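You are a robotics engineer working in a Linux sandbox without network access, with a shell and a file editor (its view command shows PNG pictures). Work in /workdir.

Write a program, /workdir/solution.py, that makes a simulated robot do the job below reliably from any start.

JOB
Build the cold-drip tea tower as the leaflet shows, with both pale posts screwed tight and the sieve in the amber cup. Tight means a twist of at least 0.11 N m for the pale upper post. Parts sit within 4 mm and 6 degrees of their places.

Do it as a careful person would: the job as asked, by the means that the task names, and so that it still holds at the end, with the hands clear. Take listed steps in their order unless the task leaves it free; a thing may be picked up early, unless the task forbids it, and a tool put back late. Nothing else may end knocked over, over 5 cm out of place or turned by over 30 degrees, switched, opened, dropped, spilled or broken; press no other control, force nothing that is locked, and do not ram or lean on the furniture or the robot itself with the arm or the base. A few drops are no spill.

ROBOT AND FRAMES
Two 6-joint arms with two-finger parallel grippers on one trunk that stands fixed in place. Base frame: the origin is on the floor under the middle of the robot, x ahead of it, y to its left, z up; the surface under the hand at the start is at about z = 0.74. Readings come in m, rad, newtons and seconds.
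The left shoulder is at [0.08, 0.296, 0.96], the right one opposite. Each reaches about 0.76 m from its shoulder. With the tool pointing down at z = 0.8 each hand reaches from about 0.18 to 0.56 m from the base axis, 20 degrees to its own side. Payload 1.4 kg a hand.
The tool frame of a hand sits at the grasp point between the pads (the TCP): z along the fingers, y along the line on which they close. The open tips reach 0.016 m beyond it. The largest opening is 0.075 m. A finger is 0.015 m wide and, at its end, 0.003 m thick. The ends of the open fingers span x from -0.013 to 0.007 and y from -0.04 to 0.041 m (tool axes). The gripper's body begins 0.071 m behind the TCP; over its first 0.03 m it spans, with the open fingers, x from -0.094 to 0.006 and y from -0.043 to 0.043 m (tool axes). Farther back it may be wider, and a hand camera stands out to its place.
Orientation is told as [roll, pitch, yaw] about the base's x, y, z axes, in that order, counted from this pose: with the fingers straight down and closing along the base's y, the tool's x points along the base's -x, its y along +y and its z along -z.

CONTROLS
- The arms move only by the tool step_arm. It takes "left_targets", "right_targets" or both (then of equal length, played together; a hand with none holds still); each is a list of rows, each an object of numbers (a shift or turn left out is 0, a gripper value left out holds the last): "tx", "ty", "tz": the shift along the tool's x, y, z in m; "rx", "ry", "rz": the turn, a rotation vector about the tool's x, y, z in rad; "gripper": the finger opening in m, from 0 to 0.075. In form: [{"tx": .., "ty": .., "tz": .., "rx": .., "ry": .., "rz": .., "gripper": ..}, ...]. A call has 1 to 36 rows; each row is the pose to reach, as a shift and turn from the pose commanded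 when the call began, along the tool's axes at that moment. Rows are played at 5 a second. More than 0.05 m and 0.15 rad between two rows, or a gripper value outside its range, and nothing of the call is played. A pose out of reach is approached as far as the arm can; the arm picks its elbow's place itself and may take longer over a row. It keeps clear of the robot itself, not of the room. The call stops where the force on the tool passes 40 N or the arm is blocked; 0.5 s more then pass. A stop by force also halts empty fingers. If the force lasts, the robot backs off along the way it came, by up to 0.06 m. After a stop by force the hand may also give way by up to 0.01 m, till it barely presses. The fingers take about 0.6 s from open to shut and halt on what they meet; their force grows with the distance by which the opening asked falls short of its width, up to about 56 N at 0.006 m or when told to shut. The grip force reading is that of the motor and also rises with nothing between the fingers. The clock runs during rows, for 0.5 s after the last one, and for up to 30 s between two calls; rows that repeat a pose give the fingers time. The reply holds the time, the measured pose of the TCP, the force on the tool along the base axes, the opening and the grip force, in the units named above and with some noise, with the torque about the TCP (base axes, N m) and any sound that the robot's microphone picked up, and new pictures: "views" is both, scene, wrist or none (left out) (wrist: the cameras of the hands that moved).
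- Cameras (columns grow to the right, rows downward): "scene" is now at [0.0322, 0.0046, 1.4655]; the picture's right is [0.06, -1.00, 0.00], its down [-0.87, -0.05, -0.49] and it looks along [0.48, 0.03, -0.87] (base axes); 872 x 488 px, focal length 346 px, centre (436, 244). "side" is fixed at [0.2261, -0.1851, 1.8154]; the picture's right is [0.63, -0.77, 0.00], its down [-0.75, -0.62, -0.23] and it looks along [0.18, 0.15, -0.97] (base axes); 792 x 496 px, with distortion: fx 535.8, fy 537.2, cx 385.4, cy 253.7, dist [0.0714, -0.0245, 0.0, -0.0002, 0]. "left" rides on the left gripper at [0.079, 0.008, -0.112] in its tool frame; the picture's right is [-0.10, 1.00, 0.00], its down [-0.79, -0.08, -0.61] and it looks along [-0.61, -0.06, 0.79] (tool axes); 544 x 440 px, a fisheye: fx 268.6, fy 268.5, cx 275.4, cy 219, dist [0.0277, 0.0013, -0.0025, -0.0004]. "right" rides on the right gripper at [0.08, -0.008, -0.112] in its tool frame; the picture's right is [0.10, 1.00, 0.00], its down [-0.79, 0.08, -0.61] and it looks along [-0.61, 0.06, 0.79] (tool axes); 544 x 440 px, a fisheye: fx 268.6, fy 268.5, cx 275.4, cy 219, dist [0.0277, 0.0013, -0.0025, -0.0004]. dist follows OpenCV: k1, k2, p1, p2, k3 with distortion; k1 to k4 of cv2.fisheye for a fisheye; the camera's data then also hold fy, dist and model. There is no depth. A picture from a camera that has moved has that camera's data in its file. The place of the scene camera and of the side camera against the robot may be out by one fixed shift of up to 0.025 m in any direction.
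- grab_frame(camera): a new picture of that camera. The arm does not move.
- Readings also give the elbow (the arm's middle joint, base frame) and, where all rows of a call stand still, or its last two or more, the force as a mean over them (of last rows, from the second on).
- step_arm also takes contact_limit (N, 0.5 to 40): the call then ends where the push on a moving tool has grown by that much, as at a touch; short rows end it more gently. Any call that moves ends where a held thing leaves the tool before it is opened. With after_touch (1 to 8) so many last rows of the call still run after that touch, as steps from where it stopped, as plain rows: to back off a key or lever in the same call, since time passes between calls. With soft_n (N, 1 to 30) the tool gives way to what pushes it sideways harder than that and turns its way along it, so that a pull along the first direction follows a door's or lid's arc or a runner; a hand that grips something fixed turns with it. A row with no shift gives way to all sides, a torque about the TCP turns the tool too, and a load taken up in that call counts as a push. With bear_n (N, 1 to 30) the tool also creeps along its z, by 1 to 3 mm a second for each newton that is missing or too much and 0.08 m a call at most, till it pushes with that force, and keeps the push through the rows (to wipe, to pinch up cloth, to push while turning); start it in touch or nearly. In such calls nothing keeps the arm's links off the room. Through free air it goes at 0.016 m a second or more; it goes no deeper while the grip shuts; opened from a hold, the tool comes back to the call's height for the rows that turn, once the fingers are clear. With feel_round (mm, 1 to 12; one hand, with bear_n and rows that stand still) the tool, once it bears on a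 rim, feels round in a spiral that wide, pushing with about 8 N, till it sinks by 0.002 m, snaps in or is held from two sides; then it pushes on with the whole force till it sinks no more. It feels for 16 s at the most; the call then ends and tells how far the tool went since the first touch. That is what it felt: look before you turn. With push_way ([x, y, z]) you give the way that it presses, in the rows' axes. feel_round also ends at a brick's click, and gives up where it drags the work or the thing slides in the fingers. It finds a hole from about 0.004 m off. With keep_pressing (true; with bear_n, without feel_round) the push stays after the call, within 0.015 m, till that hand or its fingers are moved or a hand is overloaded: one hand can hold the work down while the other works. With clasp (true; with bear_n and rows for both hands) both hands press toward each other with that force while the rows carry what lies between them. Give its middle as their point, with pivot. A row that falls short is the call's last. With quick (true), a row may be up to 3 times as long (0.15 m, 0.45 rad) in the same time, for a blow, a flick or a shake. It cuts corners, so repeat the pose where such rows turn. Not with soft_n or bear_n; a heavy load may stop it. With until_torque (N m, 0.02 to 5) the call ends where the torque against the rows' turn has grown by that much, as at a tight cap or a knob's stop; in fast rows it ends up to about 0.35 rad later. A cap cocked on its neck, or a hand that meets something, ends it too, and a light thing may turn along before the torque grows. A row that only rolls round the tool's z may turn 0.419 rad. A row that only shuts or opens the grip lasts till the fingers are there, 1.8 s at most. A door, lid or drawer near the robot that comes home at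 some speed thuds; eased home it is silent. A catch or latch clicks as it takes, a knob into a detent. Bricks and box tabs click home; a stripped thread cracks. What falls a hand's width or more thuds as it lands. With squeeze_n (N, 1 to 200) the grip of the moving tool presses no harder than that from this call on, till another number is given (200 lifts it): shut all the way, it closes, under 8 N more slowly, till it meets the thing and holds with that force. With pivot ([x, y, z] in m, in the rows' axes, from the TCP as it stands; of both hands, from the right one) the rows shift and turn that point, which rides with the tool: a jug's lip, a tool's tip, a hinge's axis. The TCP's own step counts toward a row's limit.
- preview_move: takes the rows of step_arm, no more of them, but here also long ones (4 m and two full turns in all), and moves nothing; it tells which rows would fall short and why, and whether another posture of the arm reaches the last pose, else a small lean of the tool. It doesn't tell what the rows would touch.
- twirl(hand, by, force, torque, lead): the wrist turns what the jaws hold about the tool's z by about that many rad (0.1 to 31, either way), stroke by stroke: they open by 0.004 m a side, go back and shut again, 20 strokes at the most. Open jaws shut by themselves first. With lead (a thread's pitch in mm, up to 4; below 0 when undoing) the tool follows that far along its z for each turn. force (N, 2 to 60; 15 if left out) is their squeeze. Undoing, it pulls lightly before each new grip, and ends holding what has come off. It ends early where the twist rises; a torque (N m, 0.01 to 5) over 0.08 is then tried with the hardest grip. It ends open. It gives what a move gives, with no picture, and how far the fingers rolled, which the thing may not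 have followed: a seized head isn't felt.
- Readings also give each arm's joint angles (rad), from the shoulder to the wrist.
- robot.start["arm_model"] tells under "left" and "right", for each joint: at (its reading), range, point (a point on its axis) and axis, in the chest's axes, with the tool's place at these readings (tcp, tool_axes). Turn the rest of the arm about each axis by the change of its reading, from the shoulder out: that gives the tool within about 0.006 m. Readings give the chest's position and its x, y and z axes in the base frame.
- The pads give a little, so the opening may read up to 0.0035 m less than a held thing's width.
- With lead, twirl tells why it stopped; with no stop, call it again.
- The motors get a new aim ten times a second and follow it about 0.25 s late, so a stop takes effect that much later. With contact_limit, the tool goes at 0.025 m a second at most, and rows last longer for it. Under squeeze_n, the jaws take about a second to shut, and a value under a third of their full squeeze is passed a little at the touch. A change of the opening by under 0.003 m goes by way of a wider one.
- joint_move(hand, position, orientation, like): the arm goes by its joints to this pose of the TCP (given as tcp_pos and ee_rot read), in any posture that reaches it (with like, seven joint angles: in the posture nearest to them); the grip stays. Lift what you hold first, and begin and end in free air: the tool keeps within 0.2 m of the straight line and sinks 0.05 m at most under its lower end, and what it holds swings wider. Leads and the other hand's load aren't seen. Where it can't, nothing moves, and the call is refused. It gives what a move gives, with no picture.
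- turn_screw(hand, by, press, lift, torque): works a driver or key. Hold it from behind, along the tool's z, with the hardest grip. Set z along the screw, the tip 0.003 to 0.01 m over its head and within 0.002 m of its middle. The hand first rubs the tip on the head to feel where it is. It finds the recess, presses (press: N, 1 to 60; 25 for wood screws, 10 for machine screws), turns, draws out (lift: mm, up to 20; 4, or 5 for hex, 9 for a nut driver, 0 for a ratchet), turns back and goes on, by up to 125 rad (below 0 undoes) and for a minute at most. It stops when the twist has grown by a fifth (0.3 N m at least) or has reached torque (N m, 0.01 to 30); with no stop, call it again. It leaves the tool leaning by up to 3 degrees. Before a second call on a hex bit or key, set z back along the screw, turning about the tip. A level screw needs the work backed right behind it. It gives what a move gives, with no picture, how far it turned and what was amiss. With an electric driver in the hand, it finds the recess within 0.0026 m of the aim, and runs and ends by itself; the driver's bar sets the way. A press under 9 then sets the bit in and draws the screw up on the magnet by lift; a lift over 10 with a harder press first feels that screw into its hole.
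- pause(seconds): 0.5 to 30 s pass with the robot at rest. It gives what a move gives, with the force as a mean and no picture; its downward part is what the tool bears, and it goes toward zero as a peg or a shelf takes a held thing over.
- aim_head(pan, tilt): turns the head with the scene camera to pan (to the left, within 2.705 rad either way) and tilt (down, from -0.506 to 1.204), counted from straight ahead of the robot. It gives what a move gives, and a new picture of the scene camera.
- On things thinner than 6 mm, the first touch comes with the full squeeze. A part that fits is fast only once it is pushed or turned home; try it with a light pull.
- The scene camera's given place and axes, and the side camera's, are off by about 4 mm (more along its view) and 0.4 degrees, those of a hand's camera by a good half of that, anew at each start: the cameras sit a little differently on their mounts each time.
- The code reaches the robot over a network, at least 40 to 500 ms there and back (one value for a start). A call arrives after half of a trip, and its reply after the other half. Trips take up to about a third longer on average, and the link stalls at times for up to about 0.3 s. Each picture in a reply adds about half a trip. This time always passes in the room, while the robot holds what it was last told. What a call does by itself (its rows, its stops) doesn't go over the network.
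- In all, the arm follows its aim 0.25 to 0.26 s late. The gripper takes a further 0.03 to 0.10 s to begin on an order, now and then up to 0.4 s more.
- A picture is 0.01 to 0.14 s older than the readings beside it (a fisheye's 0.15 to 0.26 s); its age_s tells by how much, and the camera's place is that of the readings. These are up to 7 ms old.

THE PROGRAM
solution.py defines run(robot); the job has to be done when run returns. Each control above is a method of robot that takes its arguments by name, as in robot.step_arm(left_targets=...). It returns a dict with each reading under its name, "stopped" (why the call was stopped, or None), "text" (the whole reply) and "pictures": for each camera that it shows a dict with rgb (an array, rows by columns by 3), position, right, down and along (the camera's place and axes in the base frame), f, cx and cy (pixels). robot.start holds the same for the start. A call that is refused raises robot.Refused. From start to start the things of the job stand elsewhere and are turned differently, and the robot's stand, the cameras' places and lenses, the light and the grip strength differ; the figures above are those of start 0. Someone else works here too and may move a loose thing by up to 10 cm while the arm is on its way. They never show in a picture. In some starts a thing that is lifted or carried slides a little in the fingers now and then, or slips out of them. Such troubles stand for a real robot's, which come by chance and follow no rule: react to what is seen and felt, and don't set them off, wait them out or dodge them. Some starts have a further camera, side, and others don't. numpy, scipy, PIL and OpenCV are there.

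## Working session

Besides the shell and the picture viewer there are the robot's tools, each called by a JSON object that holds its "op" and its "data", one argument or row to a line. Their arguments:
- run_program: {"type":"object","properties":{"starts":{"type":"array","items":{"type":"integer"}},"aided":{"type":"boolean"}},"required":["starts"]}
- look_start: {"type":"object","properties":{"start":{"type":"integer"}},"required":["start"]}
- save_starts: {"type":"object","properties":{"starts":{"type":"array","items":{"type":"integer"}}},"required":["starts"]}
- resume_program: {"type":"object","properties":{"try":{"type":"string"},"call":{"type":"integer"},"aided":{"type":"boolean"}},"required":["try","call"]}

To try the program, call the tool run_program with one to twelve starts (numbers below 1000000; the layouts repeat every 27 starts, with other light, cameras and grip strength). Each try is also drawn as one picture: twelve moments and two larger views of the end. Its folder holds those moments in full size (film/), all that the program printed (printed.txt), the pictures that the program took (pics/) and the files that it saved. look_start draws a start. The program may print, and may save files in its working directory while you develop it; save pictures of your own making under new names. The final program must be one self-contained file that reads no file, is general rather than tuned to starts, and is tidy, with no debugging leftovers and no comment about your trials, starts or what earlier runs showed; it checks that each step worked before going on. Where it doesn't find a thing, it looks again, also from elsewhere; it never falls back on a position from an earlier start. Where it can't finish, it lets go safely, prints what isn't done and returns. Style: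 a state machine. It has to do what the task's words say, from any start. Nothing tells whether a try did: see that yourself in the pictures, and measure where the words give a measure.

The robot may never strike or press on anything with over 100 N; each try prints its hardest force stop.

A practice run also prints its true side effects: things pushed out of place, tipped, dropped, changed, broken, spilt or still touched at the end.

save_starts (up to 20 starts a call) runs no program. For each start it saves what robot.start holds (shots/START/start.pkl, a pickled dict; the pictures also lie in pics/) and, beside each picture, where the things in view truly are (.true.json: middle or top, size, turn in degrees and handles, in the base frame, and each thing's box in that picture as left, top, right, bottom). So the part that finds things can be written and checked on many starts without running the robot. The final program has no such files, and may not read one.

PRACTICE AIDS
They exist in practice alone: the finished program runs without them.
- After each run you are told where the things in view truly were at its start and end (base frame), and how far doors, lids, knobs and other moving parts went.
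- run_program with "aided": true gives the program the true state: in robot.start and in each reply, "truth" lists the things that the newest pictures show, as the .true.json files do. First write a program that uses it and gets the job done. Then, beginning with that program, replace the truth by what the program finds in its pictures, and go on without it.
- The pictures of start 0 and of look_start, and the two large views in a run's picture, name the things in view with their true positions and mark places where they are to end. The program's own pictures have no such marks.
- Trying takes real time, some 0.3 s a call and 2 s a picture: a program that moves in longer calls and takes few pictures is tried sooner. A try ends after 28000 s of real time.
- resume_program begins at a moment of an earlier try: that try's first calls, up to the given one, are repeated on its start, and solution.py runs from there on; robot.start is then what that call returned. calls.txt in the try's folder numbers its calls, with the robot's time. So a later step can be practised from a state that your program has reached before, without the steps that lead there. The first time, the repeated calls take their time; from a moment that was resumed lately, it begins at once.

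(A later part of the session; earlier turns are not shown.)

```bash
cd /workdir; cat mod/e_plan.py
```

```text
from d_search import *

# ---------------------------------------------------------------- keeping clear of things

FAR, MARGIN, OPEN = 0.04, 0.018, 0.075
HIGH = TABLE + 0.145


class Space:
    """What one arm, with its opening and its load, has to keep clear of."""

    def __init__(self, scene, hand, gap, ignore=(), extra=(), alone=False):
        """extra lists further obstacles as (shape, pose); alone leaves out the other arm."""
        self.hand, self.gap, self.wall = hand, gap, scene.wall
        self.solids = [(t.shape, t.world()) for t in scene.placed() if t not in ignore and t is not hand.held]
        self.solids += [(PLATE, np.eye(4)), *extra]
        other = scene.other(hand)
        self.others = None if alone else other.balls(other.true_q(), other.gap)
        self.load = hand.held and (hand.held.shape, hand.held.local())

    def spheres(self, q):
        centres, radii = self.hand.balls(q, self.gap)
        if self.load:
            shape, T = self.load
            carried = apply(self.hand.links(q)[-1] @ T, shape.spheres[:, :3])
            centres, radii = np.concatenate([centres, carried], -2), np.r_[radii, shape.spheres[:, 3]]
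        return centres, radii

    def gaps(self, centres, radii):
        """The distance of each of the arm's spheres from the nearest obstacle, up to FAR."""
        upper_arm = np.linspace(shoulder(self.hand.side), centres[..., ELBOW_BALL, None, :], 5)[1:4]
        folded = norm(centres[..., BEYOND_WRIST, :] - upper_arm).min(0) - radii[BEYOND_WRIST] - 0.037
        points, radii = centres.reshape(-1, 3), np.broadcast_to(radii, centres.shape[:-1]).ravel()
        least = np.minimum(np.minimum(points[:, 2] - TABLE, self.wall - points[:, 1]) - radii, FAR)
        reach = radii + FAR
        for shape, T in self.solids:
            local = (points - T[:3, 3]) @ T[:3, :3]
            outside = np.maximum(shape.low - local, local - shape.high)
            near = np.flatnonzero(np.maximum(np.maximum(outside[:, 0], outside[:, 1]), outside[:, 2]) < reach)
            if len(near):
                least[near] = np.minimum(least[near], shape.distance(local[near]) - radii[near])
        if self.others:
            others, sizes = self.others
            inside = ((points > others.min(0) - 0.14) & (points < others.max(0) + 0.14)).all(1)
            for near in np.array_split(np.flatnonzero(inside), len(points) // 20000 + 1):
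                apart = (cdist(points[near], others) - sizes).min(1) - radii[near]
                least[near] = np.minimum(least[near], apart - 0.008)
        least = least.reshape(centres.shape[:-1])
        least[..., BEYOND_WRIST] = np.minimum(least[..., BEYOND_WRIST], folded)
        return least

    def clearance(self, q):
        return self.gaps(*self.spheres(q)).min(-1)

    def lowest(self, q):
        centres, radii = self.spheres(q)
        return (centres[..., 2] - radii).min(-1)

    def climb(self, q):
        """The joint angles with the tool straight above where it is at q, over all loose parts if it gets there."""
        rise, way = min(HIGH + 0.005 - self.lowest(q), 0.12), Way(self, q[None], MARGIN)
        for height in np.arange(rise, 0.005, -0.015):
            top = self.hand.joints(shift(z=height) @ self.hand.links(q)[-1])
            if joint_room(top) > 0.03 and way.free(q, top):
                return top
        return q

    def route(self, goal):
        """Joint positions from where the arm is to the goal, with clear straight legs between; or None.

        An empty hand keeps above the loose parts where it can, since they may have been moved.
        """
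        start = self.hand.true_q()
        if not self.load and abs(goal - start).max() > 0.1:
            nodes = Way(self, np.array([self.climb(start), self.climb(goal)]), MARGIN, HIGH).find()
            if nodes:
                return [start, *nodes, goal]
        ways = (Way(self, np.array([start, goal]), MARGIN * share).find() for share in (1, 0.7, 0.45))
        return next(filter(None, ways), None)

    def rate(self, poses, slack):
        """Rates sequences of tool poses (k, n, 4, 4): 0 is roomy, less is cramped, minus infinity impossible.

        slack, from 0 to 1, cuts the margins: a plan is made with little, and is kept to as long as it works with all.
        """
        q = self.hand.joints(poses)
        room = np.minimum(joint_room(q), joint_room(self.hand.reading(q))).min(1)
        rating = np.full(len(poses), -np.inf)
        reached = np.flatnonzero(room > 0.02 - 0.017 * slack)
        for able in np.split(reached, range(200, len(reached), 200)) if len(reached) else ():
            centres, radii = self.hand.balls(q[able], self.gap)
            gaps = self.gaps(centres, radii).min(1)
            finger = np.arange(len(radii)) >= len(radii) - 2 * len(FINGER.spheres)
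            cramp = np.exp(-gaps / np.where(finger, 3 * MM, 8 * MM))
            cost = np.exp(-room[able] / 0.12) + 0.08 * cramp[:, finger].sum(1) + 2 * cramp[:, ~finger].max(1)
            rating[able] = np.where((gaps > np.where(finger, 1 * MM, 5 * MM) - slack * 3 * MM).all(1), -cost, -np.inf)
        return rating


class Way:
    """A search for straight legs between two joint positions, its tips, that keep a margin and stay over a floor.

    Near a tip the arm need only do as well as it does there.
    """

    LEVERS = np.array([0.7, 0.7, 0.5, 0.25, 0.2, 0.12])

    def __init__(self, space, tips, margin, floor=0.0):
        self.space, self.tips, self.margin, self.floor = space, tips, margin, floor
        self.gaps, self.lowest = space.gaps(*space.spheres(tips)), space.lowest(tips)
        self.room = min(joint_room(tips).min(), 0) - 0.01

    def leg(self, a, b):
        return np.linspace(a, b, int(abs(b - a) @ self.LEVERS / 0.02) + 3)[1:]

    def clear(self, q):
        centres, radii = self.space.spheres(q)
        ease = 250 * self.margin ** 2 * norm(q - self.tips[:, None]) - 1.5 * MM
        gaps = np.minimum((self.gaps[:, None] + ease[..., None]).min(0), self.margin)
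        floor = np.minimum((self.lowest[:, None] + ease).min(0), self.floor) - 0.005
        high = (centres[..., 2] - radii).min(1) > floor
        return (self.space.gaps(centres, radii) > gaps).all(1) & high & (joint_room(q) > self.room)

    def free(self, a, b):
        q = self.leg(a, b)
        return self.clear(q[::4]).all() and self.clear(q).all()

    def aim(self, q):
        """A random joint position to head for from q: a shift of the tool in, up and back, or a turn of all joints."""
        side = self.space.hand.side
        if RANDOM.random() < 0.5:
            T, far = links(side, q)[-1], RANDOM.exponential(0.05, 3)
            inward = unit((shoulder(side) - T[:3, 3]) * [1, 1, 0])
            move = far[0] * inward + far[1] * UP - far[2] * T[:3, 2] + RANDOM.normal(0, 0.03, 3)
            return joints(side, shift(*move) @ T)
        detour = RANDOM.normal([0, -0.25, 0.1, 0, 0, 0], [0.3, 0.35, 0.35, 0.2, 0.2, 0.4]) * RANDOM.uniform(0.3, 1.6)
        detour[3] -= (detour[1] + detour[2]) * RANDOM.random() ** 0.3
        ahead = RANDOM.random() * (self.tips[RANDOM.integers(2)] - q)
        return np.clip(q + ahead + detour, JOINT_LOW + 0.06, JOINT_HIGH - 0.06)

    def grow(self, tree, q):
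        """Adds to a tree of paths one that goes toward q as far as is clear; tells whether it got there."""
        path = tree[norm((np.array([path[-1] for path in tree]) - q) * self.LEVERS).argmin()]
        leg = self.leg(path[-1], q)[:40]
        leg = leg[np.logical_and.accumulate(self.clear(leg))]
        there = len(leg) and np.allclose(leg[-1], q)
        if there or len(leg) > 2:
            tree.append(path + [leg[-1 if there else -2]])
        return there

    def find(self):
        """Grows a tree from each tip until they meet; gives the path between the tips, or None."""
        if self.free(*self.tips):
            return list(self.tips)
        trees = [[[tip]] for tip in self.tips]
        for k in range(900):
            one, other = trees[k % 2], trees[1 - k % 2]
            q, size = self.aim(one[RANDOM.integers(len(one))][-1]), len(one)
            if joint_room(q) > 0.05:
                self.grow(one, q)
            if len(one) > size and self.grow(other, one[-1][-1]):
                return self.shorten(trees[0][-1] + trees[1][-1][-2::-1])
        return None

    def shorten(self, path):
        for cut in [True] * 25 + [False] * 25:
            if len(path) > 2:
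                i, j = np.sort(RANDOM.choice(len(path) - 1, 2, replace=False))
                a = path[i] + cut * RANDOM.random() * (path[i + 1] - path[i])
                b = path[j + 1] + cut * RANDOM.random() * (path[j] - path[j + 1])
                if (j - i > 1 or not cut or len(path) < 5) and self.free(a, b):
                    path = path[:i + 1] + [a, b] * cut + path[j + 1:]
        return path


# ---------------------------------------------------------------- choosing grasps, places and viewpoints

BACK_OFF, LIFT = 0.06, 0.035
ROOMY = -2.5


def opening(scene, width):
    return min(width + 0.018 - 0.012 * scene.slack, OPEN)


def access(scene, hand, part, T, tools, width, rise, slack=1.0):
    """Rates tool poses for taking a part at pose T or leaving it there."""
    coming = tools[:, None] @ shift(z=np.linspace(-BACK_OFF, 0, 5))
    wide = opening(scene, width)
    rating = Space(scene, hand, wide, [part], [(part.shape, T)], alone=True).rate(coming, slack)
    for gap, heights, weight in (((width + wide) / 2, (0,), 0.2), (width, (0, 0.5, 1), 0.5)):
        able = np.isfinite(rating)
        poses = shift(z=np.array(heights) * rise) @ tools[able, None]
        rating[able] += weight * Space(scene, hand, gap, [part], alone=True).rate(poses, slack)
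    return rating


def grasp_ratings(scene, hand, part, T, rise, wanted):
    """Rates a part's wanted grasps, by manner and way, with the part at pose T."""
    shape, table = part.shape, np.full(wanted.shape, -np.inf)
    for width in np.unique(shape.widths):
        chosen = wanted & (shape.widths == width)[:, None]
        table[chosen] = access(scene, hand, part, T, T @ shape.grasps[chosen], width, rise, scene.slack)
    return table


Option = collections.namedtuple("Option", "hand part ratings")
Transfer = collections.namedtuple("Transfer", "rating hand part grasp width")


def take_option(scene, hand, part, T, chance=0.0):
    """Rates all grasps for taking a part at pose T; chance blurs the ratings, so that another grasp gets its turn."""
    shape = part.shape
    table = grasp_ratings(scene, hand, part, T, LIFT, np.ones((len(shape.grasps), 1), bool) & shape.ways)
    return Option(hand, part, table - shape.costs + chance * RANDOM.standard_normal(table.shape))


def transfer(scene, options, goal, rise):
    """The best grasp of the options by which its part can also be left at a goal."""
    plans = []
    for hand, part, take in options:
        shape, turns = part.shape, range(0, WAYS, WAYS // part.shape.fold)
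        wanted = np.any([np.roll(np.isfinite(take), k, 1) for k in turns], 0)
        leave = grasp_ratings(scene, hand, part, goal, rise, wanted)
        both = take + np.max([np.roll(leave, -k, 1) for k in turns], 0)
        manner, way = np.unravel_index(both.argmax(), both.shape)
        plans.append(Transfer(both.max(), hand, part, shape.grasps[manner, way], shape.widths[manner]))
    return max(plans, key=lambda plan: plan.rating)


def delivery(scene, hand, goal, rise):
    """How well a hand can leave what it holds at a goal, and with which turn about the goal's axis."""
    part = hand.held
    turns = turn(2, np.arange(part.shape.fold) * 2 * np.pi / part.shape.fold)
    rating = access(scene, hand, part, goal, goal @ turns @ inv(part.local()), hand.gap, rise)
    return rating.max(), turns[rating.argmax()]


def free_places(scene, plinth, part, count):
    """Poses at which a part can rest on the table or on a board, near the plinth and clear of everything.

    They lie between the large things, since only there is the table sure to be.
    """
    shape, n = part.shape, 2500
    tilts = [1] if shape is FLASK else [0, 1] if lean(part.world()) > 1 and shape is not YOKE else [0]
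    x, y = RANDOM.uniform(0.22, 0.6, n), plinth.world()[1, 3] + RANDOM.uniform(-0.36, 0.36, n)
    poses = resting(shape, np.c_[x, y, RANDOM.uniform(-np.pi, np.pi, n), RANDOM.choice(tilts, n)])
    if shape is DARK_POST:
        poses = poses @ turn(2, RANDOM.integers(2, size=n) * np.pi / 4)
    large = [apply(t.world(), hull(t.shape)) for t in scene.placed() if t.shape in (PLINTH, BOARD, LEAFLET)]
    sides = ConvexHull(np.vstack(large)[:, :2]).equations
    points = apply(poses, shape.spheres[:, :3])
    room = np.where((points[..., :2] @ sides[:, :2].T + sides[:, 2]).max((1, 2)) < -0.01, FAR, 0)
    for thing in scene.placed():
        local = apply(inv(thing.world()), points)
        apart = thing.shape.distance(local)
        if thing.shape is BOARD:
            inside = (thing.shape.high[:2] - 0.005 - abs(local[..., :2])).min(-1)
            poses[inside.min(1) > 0, 2, 3] += 8 * MM
            apart = np.where(inside.min(1, keepdims=True) > 0, inside + 0.01, np.maximum(-inside - 0.005, 0))
        if thing is not part:
            room = np.minimum(room, (apart - shape.spheres[:, 3]).min(1))
    order = np.argsort(RANDOM.uniform(0, 0.02, n) - room)
    return poses[order[room[order] > 0.012][:count]]


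def onward(scene, part, T, goal, rise):
    """How well a part that rests at pose T could be brought to a goal from there."""
    return transfer(scene, [take_option(scene, hand, part, T) for hand in scene.hands.values()], goal, rise).rating


def journey(scene, options, goal, rise, plinth):
    """The best first transfer of a part toward a goal, and the stopover at which it ends, if it needs one."""
    best, stopover = transfer(scene, options, goal, rise), None
    able = [option for option in options if np.isfinite(option.ratings.max())]
    if able and best.rating < ROOMY:
        part = max(able, key=lambda option: option.ratings.max()).part
        for T in free_places(scene, plinth, part, 32):
            plan = transfer(scene, [option for option in able if option.part is part], T, 0.02)
            if plan.rating > best.rating + 1:
                total = plan.rating + onward(scene, part, T, goal, rise)
                if total > best.rating:
                    best, stopover = plan._replace(rating=total), T
    return best, stopover


def stroke_plan(scene, post):
    """The best way to turn a standing post clockwise: rating, hand, first grasp and the angle of a stroke."""
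    shape, plans = post.shape, []
    for hand in scene.hands.values():
        table = grasp_ratings(scene, hand, post, upright(post.world()), 0.0, norm(shape.grasps[..., :2, 3]) < MM)
        for flats in range(1, 6):
            worst = np.where(shape.ways, np.min([np.roll(table, k, 1) for k in range(3 * flats + 1)], 0), -np.inf)
            best = np.unravel_index(worst.argmax(), worst.shape)
            plans.append((worst[best] + np.log(flats), hand, shape.grasps[best], flats * np.pi / 4))
    return max(plans, key=lambda plan: plan[0])


def viewpoints(scene, hand, points, merit, distance, floor=0.0, extra=(), count=4000):
    """Joint angles from which a hand's camera sees the points well, best first.

    merit rates the directions from the points to the camera; extra lists spheres to keep clear of.
    """
    target, mount = points.mean(0), hand.camera.local()
    toward = target - shoulder(hand.side)
    tools = tool_pose(np.zeros(3), np.arctan2(toward[1], toward[0]) + RANDOM.uniform(-1.4, 1.4, count),
                      RANDOM.uniform(-0.3, 1.7, count), RANDOM.uniform(-1.9, 1.9, count))
    rays = unit(np.c_[RANDOM.uniform(-0.5, 0.5, count), RANDOM.uniform(-0.55, -0.1, count), np.ones(count)])
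    cameras, far = tools @ mount, RANDOM.uniform(*distance, count)
    ways = -(cameras[:, :3, :3] @ rays[..., None])[..., 0]
    tools[:, :3, 3] = target + far[:, None] * ways - cameras[:, :3, 3]
    q = hand.joints(tools)
    value = merit(ways) - 2 * far - 0.05 * norm(q - hand.q)
    order = np.flatnonzero(joint_room(q) > 0.1)
    space = Space(scene, hand, OPEN)
    order = order[space.lowest(q[order]) > floor]
    order = order[np.argsort(-value[order])][:500]
    space.others = [np.concatenate(part) for part in zip(space.others, *extra)]
    order = order[space.clearance(q[order]) > 0.02][:40]
    screens, balls = scene.covers(scene.other(hand).held, [scene.other(hand)])
    for k in order:
        camera = tools[k] @ mount
        spheres = [np.concatenate(part) for part in zip(balls, hand.balls(q[k]))]
        sight = unit(apply(inv(camera), points))
        covered = hidden(points, camera[:3, 3], screens + hand.screens(tools[k]), spheres)
        value[k] += 3 * ((sight[:, 2] > 0.6) & (abs(sight[:, 1]) < 0.68) & ~covered).mean()
    return q[order[np.argsort(-value[order])]]
```

```bash
cd /workdir; cat mod/g_skills.py
```

```text
from f_motion import *

# ---------------------------------------------------------------- looking for things and handling parts

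BUMP = 22
PITCH = 1.5 * MM / (2 * np.pi)
TIGHT = 0.2
LARGE = (PLINTH, BOARD, BOARD, LEAFLET, YOKE, YOKE, DARK_POST, DARK_POST)
SMALL = (FLASK, CUP, PALE_POST, PALE_POST, BEAKER, SIEVE, LID)
SWEEP = [np.array([x, y, TABLE]) for x in (0.33, 0.6) for y in (-0.32, 0, 0.32, 0.58)]


class Skills:
    """What the robot can do, each with its own checks; a check that fails raises Trouble."""

    def __init__(self, robot):
        self.scene = Scene(robot.start)
        self.arms = Arms(robot, self.scene)
        self.hands = list(self.scene.hands.values())
        self.built, self.doubted, self.alarms, self.views, self.source = {}, {}, {}, [], None

    def goal(self, step):
        """Where a step's part belongs, going by where its supports are now."""
        places = [self.built[name].world() @ step.at for name in step.on]
        if len(places) == 1:
            return places[0]
        a, b = (T[:3, 3] for T in places)
        return shift(*(a + b) / 2) @ turn(2, np.arctan2(a[1] - b[1], a[0] - b[0]))

    def loose(self):
        """The parts that lie somewhere outside the tower."""
        used = [*self.built.values(), *(hand.held for hand in self.hands)]
        return [t for t in self.scene.placed() if t not in used and any(t.shape is step.shape for step in STEPS)]

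    # Looking

    def doubt(self, thing, *hints):
        """Notes that a thing has to be looked for, first where it was believed to be and at the hinted poses."""
        self.doubted[thing] = [thing.world(), *hints] if thing.known() else list(hints)

    def check(self, views, things):
        """Fits things to views, in a wider window if they don't show at once; gives those that show.

        Raises Trouble if things that can be moved are in plain sight but don't show, once for a camera and a place.
        """
        fits, shown, moved = self.scene.observe(views, things), set(), []
        for thing in things:
            seen = [view for view in views if (thing, view) in fits]
            plain = tuple(view.camera for view in seen if fits[thing, view].share > 0.55)
            excess = max((fits[thing, view].quality for view in seen), default=0) - thing.shape.good_fit
            if excess < 0 and plain and (thing in self.loose() or thing.shape is PLINTH):
                thing.loosen(spread(4, 1.5, 1, 3))
                fits.update(self.scene.observe(seen, [thing]))
                excess = max(fits[thing, view].quality for view in seen) - thing.shape.good_fit
                log("again", thing.name, excess)
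                if excess < -0.14 and norm(self.alarms.get((thing, plain), 0) - thing.world()[:3, 3]) > 0.008:
                    self.alarms[thing, plain] = thing.world()[:3, 3]
                    self.doubt(thing)
                    moved.append(thing.name)
            if excess > 0:
                shown.add(thing)
        log("fits", views, fits)
        if moved:
            raise Trouble(f"not where it was: {', '.join(moved)}")
        return shown

    def look(self, hands, wanted=()):
        """Corrects the belief by the wanted things and what else these hands see near them; gives what shows."""
        self.views = self.arms.views([hand.camera for hand in hands])
        eyes = np.array([hand.camera.world()[:3, 3] for hand in hands])
        near = [t for t in self.scene.placed() if t not in wanted and not isinstance(t.parent, Hand)
                and norm(eyes - t.world()[:3, 3]).min() < 0.35]
        return self.check(self.views, [*wanted, *sorted(near, key=lambda t: t.shape in (BOARD, LEAFLET))])

    def glance(self):
        """Checks from the head that things are still where they were, without correcting the belief."""
        belief, things = self.scene.belief, [self.built["plinth"], *self.loose()]
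        views = self.arms.views([self.scene.head])
        before = belief.mean.copy(), belief.cov.copy()
        for thing in things:
            thing.loosen(spread(2, 1, 0.5, 1.5))
        try:
            self.check(views, things)
        finally:
            belief.mean, belief.cov = before

    def search(self, lately):
        """Looks for the doubted things in new pictures from all cameras, the large ones first from the head."""
        scene = self.scene
        views = self.arms.views([scene.head] + [hand.camera for hand in self.hands])
        searches = [Search(scene, view) for view in views]

        def seek(things, searches):
            for thing in things:
                if mount_fixture(scene, views, thing) if thing.shape in (RACK, STAND) \
                        else find(scene, searches, thing, self.doubted[thing], lately.get(thing)):
                    del self.doubted[thing]
                else:
                    self.doubt(thing, *self.doubted[thing][-2:])

        for thing in self.doubted:
            thing.base = None
        if not self.built["plinth"].known():
            seek([t for t in self.doubted if t.shape in LARGE], searches[:1])
        for view in views[1:]:
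            align(scene, view)
        seek(sorted(self.doubted, key=lambda t: t.shape not in FIXTURES), searches)
        found = [thing for thing in self.loose() if thing not in self.doubted]
        scene.wall = max([scene.wall] + [middle(t.shape, t.world())[1] + 0.15 for t in found])

    def look_further(self, visited):
        """Sends the free hands to new viewpoints, over doubted things or over the table; tells whether any are left."""
        def fresh(spots):
            return [spot for spot in spots if all(norm(spot - other) > 0.03 for other in visited)]

        doubted = [t for t in self.doubted if t.shape not in (RACK, STAND)]
        spots = fresh(middle(t.shape, t.world()) for t in doubted if t.known())
        if len(spots) < len(doubted):
            lately = [T[:3, 3] for t in doubted for T in self.doubted[t]] or [SWEEP[1]]
            spots += sorted(fresh(SWEEP), key=lambda spot: cdist([spot], lately).min())
        free = [hand for hand in self.hands if not hand.held]
        for hand in free:
            for spot in spots:
                if hand is min(free, key=lambda h: norm(shoulder(h.side) - spot)):
                    visited.append(spot)
                    if self.overlook(hand, spot):
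                        break
        return bool(spots)

    def overlook(self, hand, spot):
        """Brings a hand's camera to see a spot from above; tells whether it could."""
        points = spot + 0.03 * np.array([[0, 0, 0], [1, 0, 0], [-1, 0, 0], [0, 1, 0], [0, -1, 0], [0, 0, 1]])
        places = viewpoints(self.scene, hand, points, lambda ways: -abs(ways[:, 2] - 0.8), (0.2, 0.32), HIGH)
        return any(self.arms.try_travel(hand, q, OPEN) for q in places[:2])

    def watch(self, hand, points, worker, poses):
        """Brings a hand's camera to see points from the side, clear of where the worker is and will be."""
        own = unit((poses[0] @ worker.camera.local())[:3, 3] - points.mean(0))
        centres, radii = Space(self.scene, worker, worker.gap + 0.02).spheres(worker.joints(np.array(poses)))
        reserved = [(centres.reshape(-1, 3), np.tile(radii, len(poses)))]

        def merit(ways):
            return -abs(ways @ own) - 2 * abs(ways[:, 2] - 0.35)

        places = viewpoints(self.scene, hand, points, merit, (0.13, 0.24), extra=reserved)
        return any(self.arms.try_travel(hand, q, OPEN) for q in places[:3])

    # Moving

    def park(self, hand):
        """Brings a hand to the side, from where its camera overlooks the table."""
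        side = SIDE[hand.side]
        self.arms.travel(hand, hand.joints(tool_pose((0.26, 0.45 * side, 1.0), -0.45 * side, 0.4)))

    def stow(self, hand):
        side = SIDE[hand.side]
        self.arms.travel(hand, hand.joints(tool_pose((0.24, 0.46 * side, 0.99), 0.5 * side)))

    def go(self, hand, poses, gap=None, above=False):
        """Travels to the first of the poses, or above it; the other hand makes way for all of them."""
        other, q = self.scene.other(hand), hand.joints(np.array(poses))
        if np.isnan(q).any():
            raise Trouble("a pose is out of reach")
        space = Space(self.scene, hand, gap or hand.gap + 0.02)
        centres, radii = space.spheres(np.vstack([np.linspace(hand.true_q(), q[0], 8)[2:], q]))
        others, sizes = space.others
        if (cdist(centres.reshape(-1, 3), others) - sizes - np.tile(radii, len(centres))[:, None]).min() < 0.035:
            self.stow(other)
        goal = Space(self.scene, hand, gap).climb(q[0]) if above else q[0]
        if not self.arms.try_travel(hand, goal, gap):
            self.stow(other)
            self.arms.travel(hand, goal, gap)

    def withdraw(self, hand):
        """Gets a hand out of a tight spot: up if it holds a part, else open and back along its fingers."""
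        if not hand.held and hand.gap < OPEN - 0.01:
            self.arms.grip(hand, opening(self.scene, hand.gap))
        space, T = Space(self.scene, hand, hand.gap), hand.world()
        if space.clearance(hand.true_q()) < 0.01:
            back = np.linspace(0.01, 0.045 if hand.held else BACK_OFF, 6)
            way = shift(z=back) @ T if hand.held else T @ shift(z=-back)
            way = way[np.logical_and.accumulate(joint_room(hand.joints(way)) > 0.01)]
            if len(way):
                self.arms.line(hand, way[space.clearance(hand.joints(way)).argmax()], 0.008)

    # Handling

    def pick_up(self, plan):
        """Approaches a part under the eye of the hand's camera, grips it and lifts it."""
        hand, part, arms, gap = plan.hand, plan.part, self.arms, opening(self.scene, plan.width)

        def tool(back):
            return part.world() @ plan.grasp @ shift(z=-back)

        self.go(hand, [tool(BACK_OFF), tool(0)], gap, above=True)
        self.glance()
        for backs in ((BACK_OFF,), (0.03,), (0.008, 0.0)):
            ribbed = part.shape in (DARK_POST, PALE_POST) and backs[0] == BACK_OFF
            part.loosen(spread(1, 0.5, 0.2, 1) + unsure((0, 0, 0), (0, 0, 8 * ribbed)), part.world())
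            shown = self.look([hand], [part])
            log("approach", backs[0], part in shown, between(tool(0), hand.world()))
            if part not in shown and backs[0] < BACK_OFF:
                self.doubt(part)
                raise Trouble(f"the {part.name} does not show")
            if not np.isfinite(access(self.scene, hand, part, part.world(), tool(0)[None], plan.width, 0.0)[0]):
                raise Trouble(f"the way to the {part.name} is not free")
            for back in backs:
                if arms.line(hand, tool(back), **({"contact_limit": BUMP} if back < 0.03 else {})):
                    self.doubt(part)
                    raise Trouble(f"the hand met something on its way to the {part.name}")
        for _ in range(3):
            short = tool(0)[:3, 3] - hand.world()[:3, 3]
            log("short", between(tool(0), hand.world()))
            if norm(short) < 1.8 * MM or arms.creep(hand, 0.7 * short):
                break
        miss = between(tool(0), hand.world()) * [1, 0, 1, 0, 1, 0]
        arms.grip(hand, 0, part.shape.squeeze)
        if abs(hand.gap - plan.width) > 0.005:
            self.doubt(part)
            raise Trouble(f"the {part.name} is not between the fingers")
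        hand.held, self.source = part, hand.world()
        part.put(self.source @ inv(plan.grasp @ twist(miss)), unsure((1.2, 0.3, 1.2), (0.7, 2, 0.7)), hand, self.source)
        part.loosen(spread(0, 0, 0, 2))
        if arms.line(hand, shift(z=LIFT) @ hand.world(), 0.008, contact_limit=BUMP):
            raise Trouble(f"the {part.name} does not come up")
        self.look([hand])
        self.find_in_hand(hand)
        log("held", hand.gap, between(plan.grasp, inv(part.local())))

    def find_in_hand(self, hand):
        """Sees in the last views how a part sits in the fingers, where it may have slid."""
        part, belief = hand.held, self.scene.belief
        T, before, options = part.world(), (part.base, belief.mean, belief.cov), []
        square = part.shape is DARK_POST
        for slide, spin in [(1, 0), (6, 0)] + [(1, 45 * DEG)] * square:
            part.base, belief.mean, belief.cov = before[0], before[1].copy(), before[2].copy()
            if spin:
                part.put(T @ turn(2, spin), spread(1, 1, 1, 2), hand)
            part.loosen(unsure((slide, 0.2, slide), (0.3 * slide, 2 * slide, 0.3 * slide)), hand.world())
            fits = self.scene.observe(self.views, [part])
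            quality = np.mean([fit.quality for fit in fits.values()] or 0)
            options.append((quality - 0.04 * (slide > 1) - 0.03 * (spin > 0), part.base, belief.mean, belief.cov))
        log("in hand", [option[0] for option in options])
        _, part.base, belief.mean, belief.cov = max(options, key=lambda option: option[0])

    def place(self, hand, step):
        """Lowers the part in a hand into a step's place; gives the hands whose cameras see it."""
        part, arms, other, entry = hand.held, self.arms, self.scene.other(hand), step.entry
        rating, way = delivery(self.scene, hand, self.goal(step), entry + 0.02)
        if not np.isfinite(rating):
            raise Trouble(f"the {part.name} can't be put down as it is held")

        def tool(height):
            return shift(z=height) @ self.goal(step) @ way @ inv(part.local())

        def miss():
            return part.world()[:3, 3] - self.goal(step)[:3, 3]

        poses = [tool(entry + 0.022), tool(0), tool(0) @ shift(z=-BACK_OFF)]
        self.go(hand, poses)
        points = apply(self.goal(step) @ shift(z=entry / 2), part.shape.curves[::10, :3] * [1, 1, 0.3])
        eyes = [hand, other] if entry and self.watch(other, points, hand, poses) else [hand]
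        supports = [self.built[name] for name in step.on]
        for _ in range(4):
            self.look(eyes, supports)
            self.find_in_hand(hand)
            rating = access(self.scene, hand, part, self.goal(step) @ way, tool(0)[None], hand.gap, entry)[0]
            if not np.isfinite(rating):
                raise Trouble(f"the {part.name} has slid in the fingers")
            arms.line(hand, tool(entry + 0.009), 0.005)
            part.loosen(unsure((1, 0.1, 1), (0.3, 2, 0.3)), hand.world())
            shown = self.look(eyes, supports + [part])
            if entry and shown.isdisjoint(self.built.values()):
                self.doubt(self.built["plinth"])
                raise Trouble("the tower does not show")
            arms.line(hand, tool(entry + 0.005), 0.005)
            log("above", [t in shown for t in supports + [part]], between(self.goal(step) @ way, part.world()))
            self.feed(hand, miss, entry)
            part.loosen(unsure((1.5, 0.2, 1.5), (0.5, 2, 0.5)), hand.world())
            for thing in self.built.values():
                thing.loosen(spread(0.5, 0, 0, 0.3) if thing.shape is PLINTH else spread(0.3, 0.2, 0.5, 0.5))
            self.look(eyes, supports + [part])
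            log("seated", between(self.goal(step) @ way, part.world()))
            if miss()[2] < (max(3 * MM, entry / 3) if entry else 12 * MM):
                return eyes
            arms.line(hand, shift(z=entry + 0.014 - miss()[2]) @ hand.world(), 0.005)
        raise Trouble(f"the {part.name} does not go in")

    def feed(self, hand, miss, entry):
        """Lowers a part in small steps and steers it; where it stalls, it presses lightly and feels round."""
        aim, stalls = miss()[2], 0
        trail = []  # dev
        for _ in range(30):
            aside, height = miss()[:2], miss()[2]
            if height < 0.7 * MM or height < 2.5 * MM and aim < 0.3 * MM or stalls > 7:
                break
            inside = height < entry - 3 * MM
            stride = 5 * MM if inside else np.clip(4 * MM - 2 * norm(aside), 0.5 * MM, 2 * MM)
            lower = max(aim - min(stride, height), height - (5 + 2 * (inside and not stalls) + 0.3 * stalls) * MM)
            probe = 0.5 * MM * np.sqrt(stalls) * turn(2, 2.4 * stalls)[:2, 0]
            if self.arms.creep(hand, [*(0.3 if inside else 0.7) * (probe - aside), lower - aim]):
                break
            aim = lower
            stalls = stalls + 1 if miss()[2] > max(aim + 3 * MM, height - 0.5 * MM) else 0
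            trail.append("%.1f,%.1f,%.1f/%.1f" % (*miss() / MM, aim / MM))  # dev
        log("feed", *trail)

    def release(self, hand):
        """Lets go of a part and backs away from it."""
        part, hand.held = hand.held, None
        part.attach(None).loosen(spread(1, 1.5, 1.5, 2))
        self.arms.grip(hand, opening(self.scene, hand.gap))
        self.arms.line(hand, hand.world() @ shift(z=-BACK_OFF))

    def put_back(self, hand):
        """Lowers a part to where it was taken from, until it touches, and lets go."""
        self.go(hand, [shift(z=LIFT) @ self.source, self.source])
        self.arms.line(hand, self.source, 0.005, contact_limit=BUMP)
        self.release(hand)

    def tighten(self, post, dark):
        """Turns a pale post down a dark one's stud, stroke by stroke, until the twist stops two strokes in a row."""
        arms = self.arms
        rating, hand, grasp, angle = stroke_plan(self.scene, post)
        log("screw", hand.side, rating, angle / DEG, lean(grasp @ pose(DOWN, np.zeros(3))) / DEG)
        if not np.isfinite(rating):
            raise Trouble("no hand can turn the pale post")
        gap, shares = opening(self.scene, post.shape.widths[0]), np.linspace(0, 1, int(angle / 0.105) + 2)
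        sweep = shift(z=-shares * angle * PITCH) @ turn(2, -shares * angle) @ grasp
        facing, stops = turn(2, heading(post.world())), 0

        def axis():
            return shift(*post.world()[:3, 3]) @ facing

        def height():
            post.loosen(spread(0.5, 0.5, 0.5, 5))
            shown = self.look([hand], [dark, post])
            log("post", dark in shown, post in shown, between(dark.world(), post.world()))
            if post not in shown:
                self.doubt(post)
                raise Trouble("the pale post does not show on its stud")
            return between(dark.world(), post.world())[2] - SCREWED_DOWN

        self.go(hand, [axis() @ grasp @ shift(z=-BACK_OFF), *axis() @ sweep[::3]], gap)
        self.look([hand], [dark, post])
        arms.line(hand, axis() @ grasp @ shift(z=-0.015))
        for stroke in range(int(5.5 * 2 * np.pi / angle) + 2):
            if stroke % 3 == 0 and not stops:
                height()
                arms.line(hand, axis() @ grasp)
            stopped = arms.follow(hand, hand.joints(axis() @ sweep[1:]), 0, True, until_torque=TIGHT, squeeze_n=25)
            turned = -heading(inv(axis()) @ hand.world() @ inv(grasp) @ turn(2, angle / 2)) + angle / 2
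            log("stroke", turned / DEG, arms.reply[hand.side + "_ft_torque"][2], hand.gap, stopped)
            if hand.gap < EMPTY or stopped and "torque" not in stopped:
                raise Trouble(f"a stroke on the pale post went wrong ({stopped})")
            stops = stops + 1 if stopped else 0
            screwed = shift(z=-turned * PITCH) @ turn(2, wrap(-turned, np.pi / 4))
            post.put(post.world() @ screwed, spread(0.3, 0.3, 0.3, 2), dark)
            if stopped:
                arms.grip(hand, gap)
            if stops == 2:
                break
            arms.follow(hand, hand.joints(axis() @ sweep[shares * angle < turned][::-1]), gap, not stopped)
        arms.line(hand, hand.world() @ shift(z=-BACK_OFF))
        if stops < 2 or height() > 1.5 * MM:
            raise Trouble("the pale post is not screwed down")
```

```bash
cd /workdir; cat mod/h_states.py; cat build.py; cat replay.py; cat lie.py
```

```text
from g_skills import *

# ---------------------------------------------------------------- the state machine

State = enum.Enum("State", "START SURVEY CHOOSE TAKE DELIVER SET_ASIDE INSPECT SCREW RECOVER GIVE_UP FINISH DONE")
PATIENCE = 14
# Until the leaflet is found, the hands keep out of the far side of the table.
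UNSEEN = Shape("unseen", opaque=False).solid(740, 1010, half=(150, 400), at=(730, -150))


class Job(Skills):
    """Each state is the method of the same name, which gives the next state."""

    def __init__(self, robot):
        super().__init__(robot)
        self.todo, self.failures, self.offers, self.eyes = list(STEPS), 0, 0, []
        self.plan = self.stopover = self.trouble = None

    def run(self):
        state = State.START
        while state is not State.DONE:
            log("STATE", state.name, self.todo and self.todo[0].name)
            try:
                state = getattr(self, state.name.lower())()
            except (Trouble, ValueError) as trouble:
                self.trouble, self.failures, state = trouble, self.failures + 1, State.RECOVER
                log("TROUBLE", repr(trouble))
            if self.failures >= PATIENCE and state is not State.DONE:
                state = State.GIVE_UP

    def holder(self):
        return next((hand for hand in self.hands if hand.held), None)

    def start(self):
        """Calibrates the hands' cameras and takes up the lookout."""
        scene = self.scene
        for hand in self.hands:
            scene.find_mount(hand, View(self.arms.robot.start["pictures"][hand.side], hand.camera))
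        for shape in (*LARGE, RACK, STAND, *SMALL):
            self.doubt(scene.add(shape.name, shape))
        self.built["plinth"] = scene.things[0]
        scene.add("unseen", UNSEEN).put(np.eye(4), spread(0, 0, 0, 0))
        picture = self.arms.call("aim_head", pan=0.08, tilt=1.0)["pictures"]["scene"]
        scene.head.put(picture_pose(picture), spread(14, 14, 0.5, 0.5))
        for hand in self.hands:
            self.park(hand)
        return State.SURVEY

    def survey(self):
        """Looks for the doubted things, from further and nearer viewpoints as long as some are left."""
        scene, visited = self.scene, []
        lately = {thing: hints[0] for thing, hints in self.doubted.items() if hints}
        standing = [thing for thing in self.doubted if thing.known()]
        while self.doubted:
            self.search(lately)
            if any(t.shape is LEAFLET for t in scene.placed()):
                scene.things = [t for t in scene.things if t.shape is not UNSEEN]
            if len(visited) > 14 or not self.look_further(visited):
                break
        for thing in standing:
            if not thing.known():
                thing.put(lately[thing], spread(4, 2, 1, 4))
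        self.doubted.clear()
        if not self.built["plinth"].known():
            self.doubt(self.built["plinth"])
            self.failures += PATIENCE // 2
            raise Trouble("the plinth is not to be found")
        return State.DELIVER if self.holder() else State.CHOOSE

    def choose(self):
        """Picks the part, the hand and the grasp for the next step, by way of a stopover if need be."""
        if not self.todo:
            return State.FINISH
        step, scene = self.todo[0], self.scene
        scene.slack = np.clip(0.2 * (self.failures - 1), 0, 0.75)
        if step.name in self.built:
            return State.SCREW
        self.glance()
        goal, parts = self.goal(step), [t for t in self.loose() if t.shape is step.shape]
        if not parts:
            for thing in scene.things:
                if not thing.known():
                    self.doubt(thing)
            self.failures += PATIENCE // 3
            raise Trouble(f"the {step.name} is not to be found")
        for part in parts:
            if norm(middle(part.shape, part.world()) - middle(part.shape, goal)) < 0.03:
                parts = [part]
                if self.sits(part, step):
                    return self.accept(part, step)
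        options = [take_option(scene, hand, part, part.world(), 0.03 * self.failures)
                   for part in parts for hand in self.hands]
        self.plan, self.stopover = journey(scene, options, goal, step.entry + 0.02, self.built["plinth"])
        log("plan", self.plan.hand.side, self.plan.rating, lean(self.plan.grasp @ pose(DOWN, np.zeros(3))) / DEG, self.plan.width, self.stopover is not None)
        if not np.isfinite(self.plan.rating):
            for part in parts:
                self.doubt(part)
            raise Trouble(f"no grasp brings the {step.name} to its place")
        return State.TAKE

    def take(self):
        self.offers = 0
        self.pick_up(self.plan)
        return State.DELIVER

    def deliver(self):
        """Puts the held part in its place in the tower, if it is held so that it can go there."""
        hand, step = self.holder(), self.todo[0]
        rating, _ = delivery(self.scene, hand, self.goal(step), step.entry + 0.02)
        if self.stopover is not None or not np.isfinite(rating) or self.offers == 3:
            return State.SET_ASIDE
        self.offers += 1
        self.eyes = self.place(hand, step)
        self.release(hand)
        return State.INSPECT

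    def set_aside(self):
        """Puts the held part down where it can be taken in a better way."""
        hand, step, plinth = self.holder(), self.todo[0], self.built["plinth"]
        part, places = hand.held, [self.stopover] if self.stopover is not None else []
        self.stopover = None
        if not places or not np.isfinite(delivery(self.scene, hand, places[0], 0.02)[0]):
            rated = [(delivery(self.scene, hand, T, 0.02)[0], T) for T in free_places(self.scene, plinth, part, 100)]
            rated = [(rating + max(onward(self.scene, part, T, self.goal(step), step.entry + 0.02), -9), T)
                     for rating, T in sorted(rated, key=lambda pair: -pair[0])[:12]]
            places = [T for rating, T in sorted(rated, key=lambda pair: -pair[0]) if np.isfinite(rating)]
        if not places:
            self.put_back(hand)
            self.doubt(part)
            raise Trouble(f"there is no other place for the {part.name}")
        self.eyes = self.place(hand, Step("stopover", part.shape, ("plinth",), inv(plinth.world()) @ places[0], 0.0))
        self.release(hand)
        return State.INSPECT

    def inspect(self):
        """Sees where the part has come to rest."""
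        part, step = self.plan.part, self.todo[0]
        shown = self.look(self.eyes, [part])
        log("inspect", part in shown, between(self.goal(step), part.world()))
        if part not in shown:
            self.doubt(part)
            raise Trouble(f"the {part.name} does not show where it was put")
        if self.sits(part, step):
            return self.accept(part, step)
        self.failures += 1
        return State.CHOOSE

    def sits(self, part, step):
        """Whether a part is in a step's place; a pale post may also be screwed down some way."""
        miss = inv(self.goal(step)) @ part.world()
        turned = abs(wrap(heading(miss), 2 * np.pi / part.shape.fold)) if part.shape.fold < WAYS else 0
        lowest = -8 * MM if part.shape is PALE_POST else -2.6 * MM
        return norm(miss[:2, 3]) < 3.2 * MM and lowest < miss[2, 3] < 2.6 * MM and max(lean(miss), turned) < 4 * DEG

    def accept(self, part, step):
        self.built[step.name] = part.attach(self.built["plinth"])
        return State.SCREW if step.shape is PALE_POST else self.advance()

    def advance(self):
        print(f"done: {self.todo.pop(0).name}")
        self.failures = 0
        return State.CHOOSE

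    def screw(self):
        step = self.todo[0]
        self.tighten(self.built[step.name], self.built[step.on[0]])
        return self.advance()

    def recover(self):
        """Waits for things to come to rest, notes a part that has left the fingers and gets the hands free."""
        print(f"trouble: {self.trouble}")
        self.arms.call("pause", seconds=2.0)
        if self.todo and self.built.get(self.todo[0].name) in self.doubted:
            del self.built[self.todo[0].name]
        for hand in self.hands:
            if hand.held and hand.gap < EMPTY:
                part, hand.held, self.stopover = hand.held, None, None
                self.doubt(part, self.goal(self.todo[0]))
                part.base = part.parent = None
        for hand in self.hands:
            self.withdraw(hand)
        if hand := self.holder():
            self.look([hand])
            self.find_in_hand(hand)
        return State.SURVEY

    def give_up(self):
        """Puts down what is held and takes the hands away."""
        for action in (self.recover, lambda: self.holder() and self.set_aside(),
                       lambda: self.holder() and self.put_back(self.holder()), self.finish):
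            with contextlib.suppress(Trouble, ValueError):
                action()
        print(f"not done: {', '.join(step.name for step in self.todo) or 'clearing the hands'}")
        return State.DONE

    def finish(self):
        for hand in self.hands:
            self.stow(hand)
        return State.DONE


def run(robot):
    Job(robot).run()
# concatenates mod/*.py into one tidy file: python3 build.py [out]
import ast,sys,re
MODS='a_geometry b_shapes b_parts c_belief d_vision d_search e_plan f_motion g_skills h_states'.split()
HEAD='''"""Builds the cold-drip tea tower with both arms.

The program knows the shapes of the parts. It finds them in the pictures by colour and outline, and keeps one joint
estimate of all things, cameras and arm errors, which every new picture corrects. One hand carries a part while the
other watches from the side. The state machine is the class Job at the end of the file.
"""
'''
def strip(src):
    tree=ast.parse(src); lines=src.split('\n'); drop=set()
    for n in ast.walk(tree):
        dev=(isinstance(n,ast.ImportFrom) and n.module in MODS or isinstance(n,ast.FunctionDef) and n.name=='log'
             or isinstance(n,ast.Expr) and isinstance(n.value,ast.Call) and getattr(n.value.func,'id','')=='log')
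        if dev: drop|=set(range(n.lineno-1,n.end_lineno))
    return '\n'.join(l for i,l in enumerate(lines) if i not in drop and not l.endswith('# dev')).strip('\n')
text=HEAD+'\n\n\n'.join(strip(open(f'mod/{m}.py').read()) for m in MODS)+'\n'
text=re.sub(r'\n{4,}','\n\n\n',text)
tree=ast.parse(text)
# names that are stored but never loaded
for f in ast.walk(tree):
    if isinstance(f,ast.FunctionDef):
        st={n.id for n in ast.walk(f) if isinstance(n,ast.Name) and isinstance(n.ctx,ast.Store)}|{a.arg for a in f.args.args}
        ld={n.id for n in ast.walk(f) if isinstance(n,ast.Name) and isinstance(n.ctx,ast.Load)}
        if st-ld-{'_','self'}: print('unused in',f.name,st-ld-{'_','self'})
words=re.findall(r'\w+',text)
for n in ast.walk(tree):
    names=[n.name] if isinstance(n,(ast.FunctionDef,ast.ClassDef)) else [n.attr] if isinstance(n,ast.Attribute) and isinstance(n.ctx,ast.Store) else [n.id] if isinstance(n,ast.Name) and isinstance(n.ctx,ast.Store) and n.id.isupper() else []
    for w in names:
        if words.count(w)<2: print('used once:',w)
print('long lines',[i+1 for i,l in enumerate(text.split('\n')) if len(l)>120],'lines',text.count('\n'))
open(sys.argv[1] if len(sys.argv)>1 else 'built.py','w').write(text)
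# replays the searches of a survey on recorded pictures: python3 replay.py RUN CK [max]
import os; os.environ['OMP_NUM_THREADS']=os.environ['OPENBLAS_NUM_THREADS']='1'
from devkit import *
import devkit,d_search,g_skills
def pic(f):
    p=json.load(open(f[:-3]+'json')); p['rgb']=cv2.imread(f)[...,::-1].copy(); return p
def load(run,c):
    j=restore(f'{run}/ck/{c}.pkl',None); F=sorted(glob.glob(f'runs/{run}/pics/*.png'),key=lambda f:int(os.path.basename(f).split('_')[0]))
    F=[f for f in F if '/000_' not in f]; C=[int(l.split()[0]) for l in open(f'runs/{run}/calls.txt') if 'grab_frame' in l or 'aim_head' in l]; assert len(C)==len(F),(len(C),len(F)); P=dict(zip(C,F))
    st={s:picture_pose(json.load(open(f'runs/{run}/pics/000_{s}.json'))) for s in SIDE}
    trip=[n for n in sorted(P) if n>c and 'scene' in P[n] and 'left' in P.get(n+1,'') and 'right' in P.get(n+2,'')]
    def views(n):
        out=[View(pic(P[n]),j.scene.head)]
        for k,h in enumerate(j.hands):
            p=pic(P[n+1+k]); mount=pose(np.c_[unit([-.10*SIDE[h.side],1,0]),unit([-.79,-.08*SIDE[h.side],-.61]),unit([-.61,-.06*SIDE[h.side],.79])],[.0795,.008*SIDE[h.side],-.112])
            if h.side not in M: M[h.side]=inv(h.read)@picture_pose(p)
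            h.read=picture_pose(p)@inv(M[h.side]); h.q=joints(h.side,h.read); h.drift(); out.append(View(p,h.camera))
        return out
    M={}
    return j,trip,views
def truths(run,c,name):
    T=pickle.load(open(f'runs/{run}/truth.pkl','rb')); return [(n,fmt(p),t,y) for n,nm,p,t,y in T if name in nm and c<n<c+6][-2:]
if __name__=='__main__':
    run,c=sys.argv[1],int(sys.argv[2]); j,trip,views=load(run,c)
    d_search.log=lambda *w:print(*map(fmt,w),end=' | ')
    L={t:h[0] for t,h in j.doubted.items() if h}
    for t in j.doubted: print(t.name,truths(run,c,t.name.split()[0]))
    for n in trip[:int(sys.argv[3]) if len(sys.argv)>3 else 3]:
        j.arms.views=lambda c:views(n); t0=time.process_time(); j.search(L); print(n,'cpu %.0f'%(time.process_time()-t0),flush=True)
        if not j.doubted: break
# planner feasibility for parts that lie anyhow: python3 lie.py NAME tiltindex n
import os; os.environ['OMP_NUM_THREADS']=os.environ['OPENBLAS_NUM_THREADS']='1'
from devkit import *
name,ti,n=sys.argv[1],int(sys.argv[2]),int(sys.argv[3]); rng=np.random.default_rng(1); out=[]; ims=[]
def top(sc,part):
    g=np.stack(np.meshgrid(np.arange(.8,.1,-.002),np.arange(.6,-.4,-.002),indexing='ij'),-1); im=np.zeros(g.shape[:2]+(3,),np.uint8)
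    for z in (.744,.7495,.755,.762,.78,.82):
        P=np.dstack([g,np.full(g.shape[:2],z)]).reshape(-1,3)
        for t in sc.placed():
            m=(t.shape.distance(apply(inv(t.world()),P))<0).reshape(g.shape[:2]); im[m]=(255,0,0) if t is part else int(60+min(195,(z-.744)*4000))
    for h in sc.hands.values(): cv2.circle(im,(int((.6-shoulder(h.side)[1])/.002),345),5,(0,255,0),-1)
    u=apply(part.world(),np.array([[0,0,part.shape.high[2]]]))[0]; cv2.circle(im,(int((.6-u[1])/.002),int((.8-u[0])/.002)),3,(255,255,0),-1)
    return im
runs=sorted(glob.glob('runs/02[67]_start*'))
for i in range(n):
    run=runs[i%len(runs)]; L=[l for l in open(run+'/log.txt') if 'STATE TAKE '+name in l]
    j=restore(run[5:]+'/ck/'+L[0].split()[0][1:]+'.pkl',None); part=j.plan.part; shape=part.shape; sc=j.scene
    a,b=middle(shape,part.world()),j.built['plinth'].world()[:3,3]
    for _ in range(999):
        p=a+(b-a)*rng.uniform(0,.8)+rng.normal(0,.03,3); T=resting(shape,np.array([[p[0],p[1],rng.uniform(-3.14,3.14),ti]]))[0]
        pts=apply(T,shape.spheres[:,:3]); on=[t for t in sc.placed() if t.shape is BOARD and (t.shape.distance(apply(inv(t.world()),pts*[1,1,0]+[0,0,.744]))<0).all()]
        if on: T=shift(z=.008)@T; pts=apply(T,shape.spheres[:,:3])
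        if p[0]>.2 and all((t.shape.distance(apply(inv(t.world()),pts))-shape.spheres[:,3]).min()>-.002 for t in sc.placed() if t is not part): break
    part.put(T,spread(1,1,1,1)); j.glance=lambda:0; res='X'; t0=time.process_time()
    for f in (0,3,5,6,7):
        j.failures=f
        try: j.choose(); res=('d' if j.stopover is None else 's')+'%.1f'%j.plan.rating+'!'*(f>0); break
        except Trouble as e: pass
    if res=='X': res+='(%.2f,%.2f,%s)'%(p[0],p[1],max(take_option(sc,h,part,T).ratings.max() for h in j.hands)>-99)
    out.append(res)
    if res[0]=='X' and len(sys.argv)>4: ims.append(top(sc,part))
print(name,shape.tilts[ti]/DEG,' '.join(out),'cpu %.0f'%time.process_time())
if ims: tile(ims,4)
```

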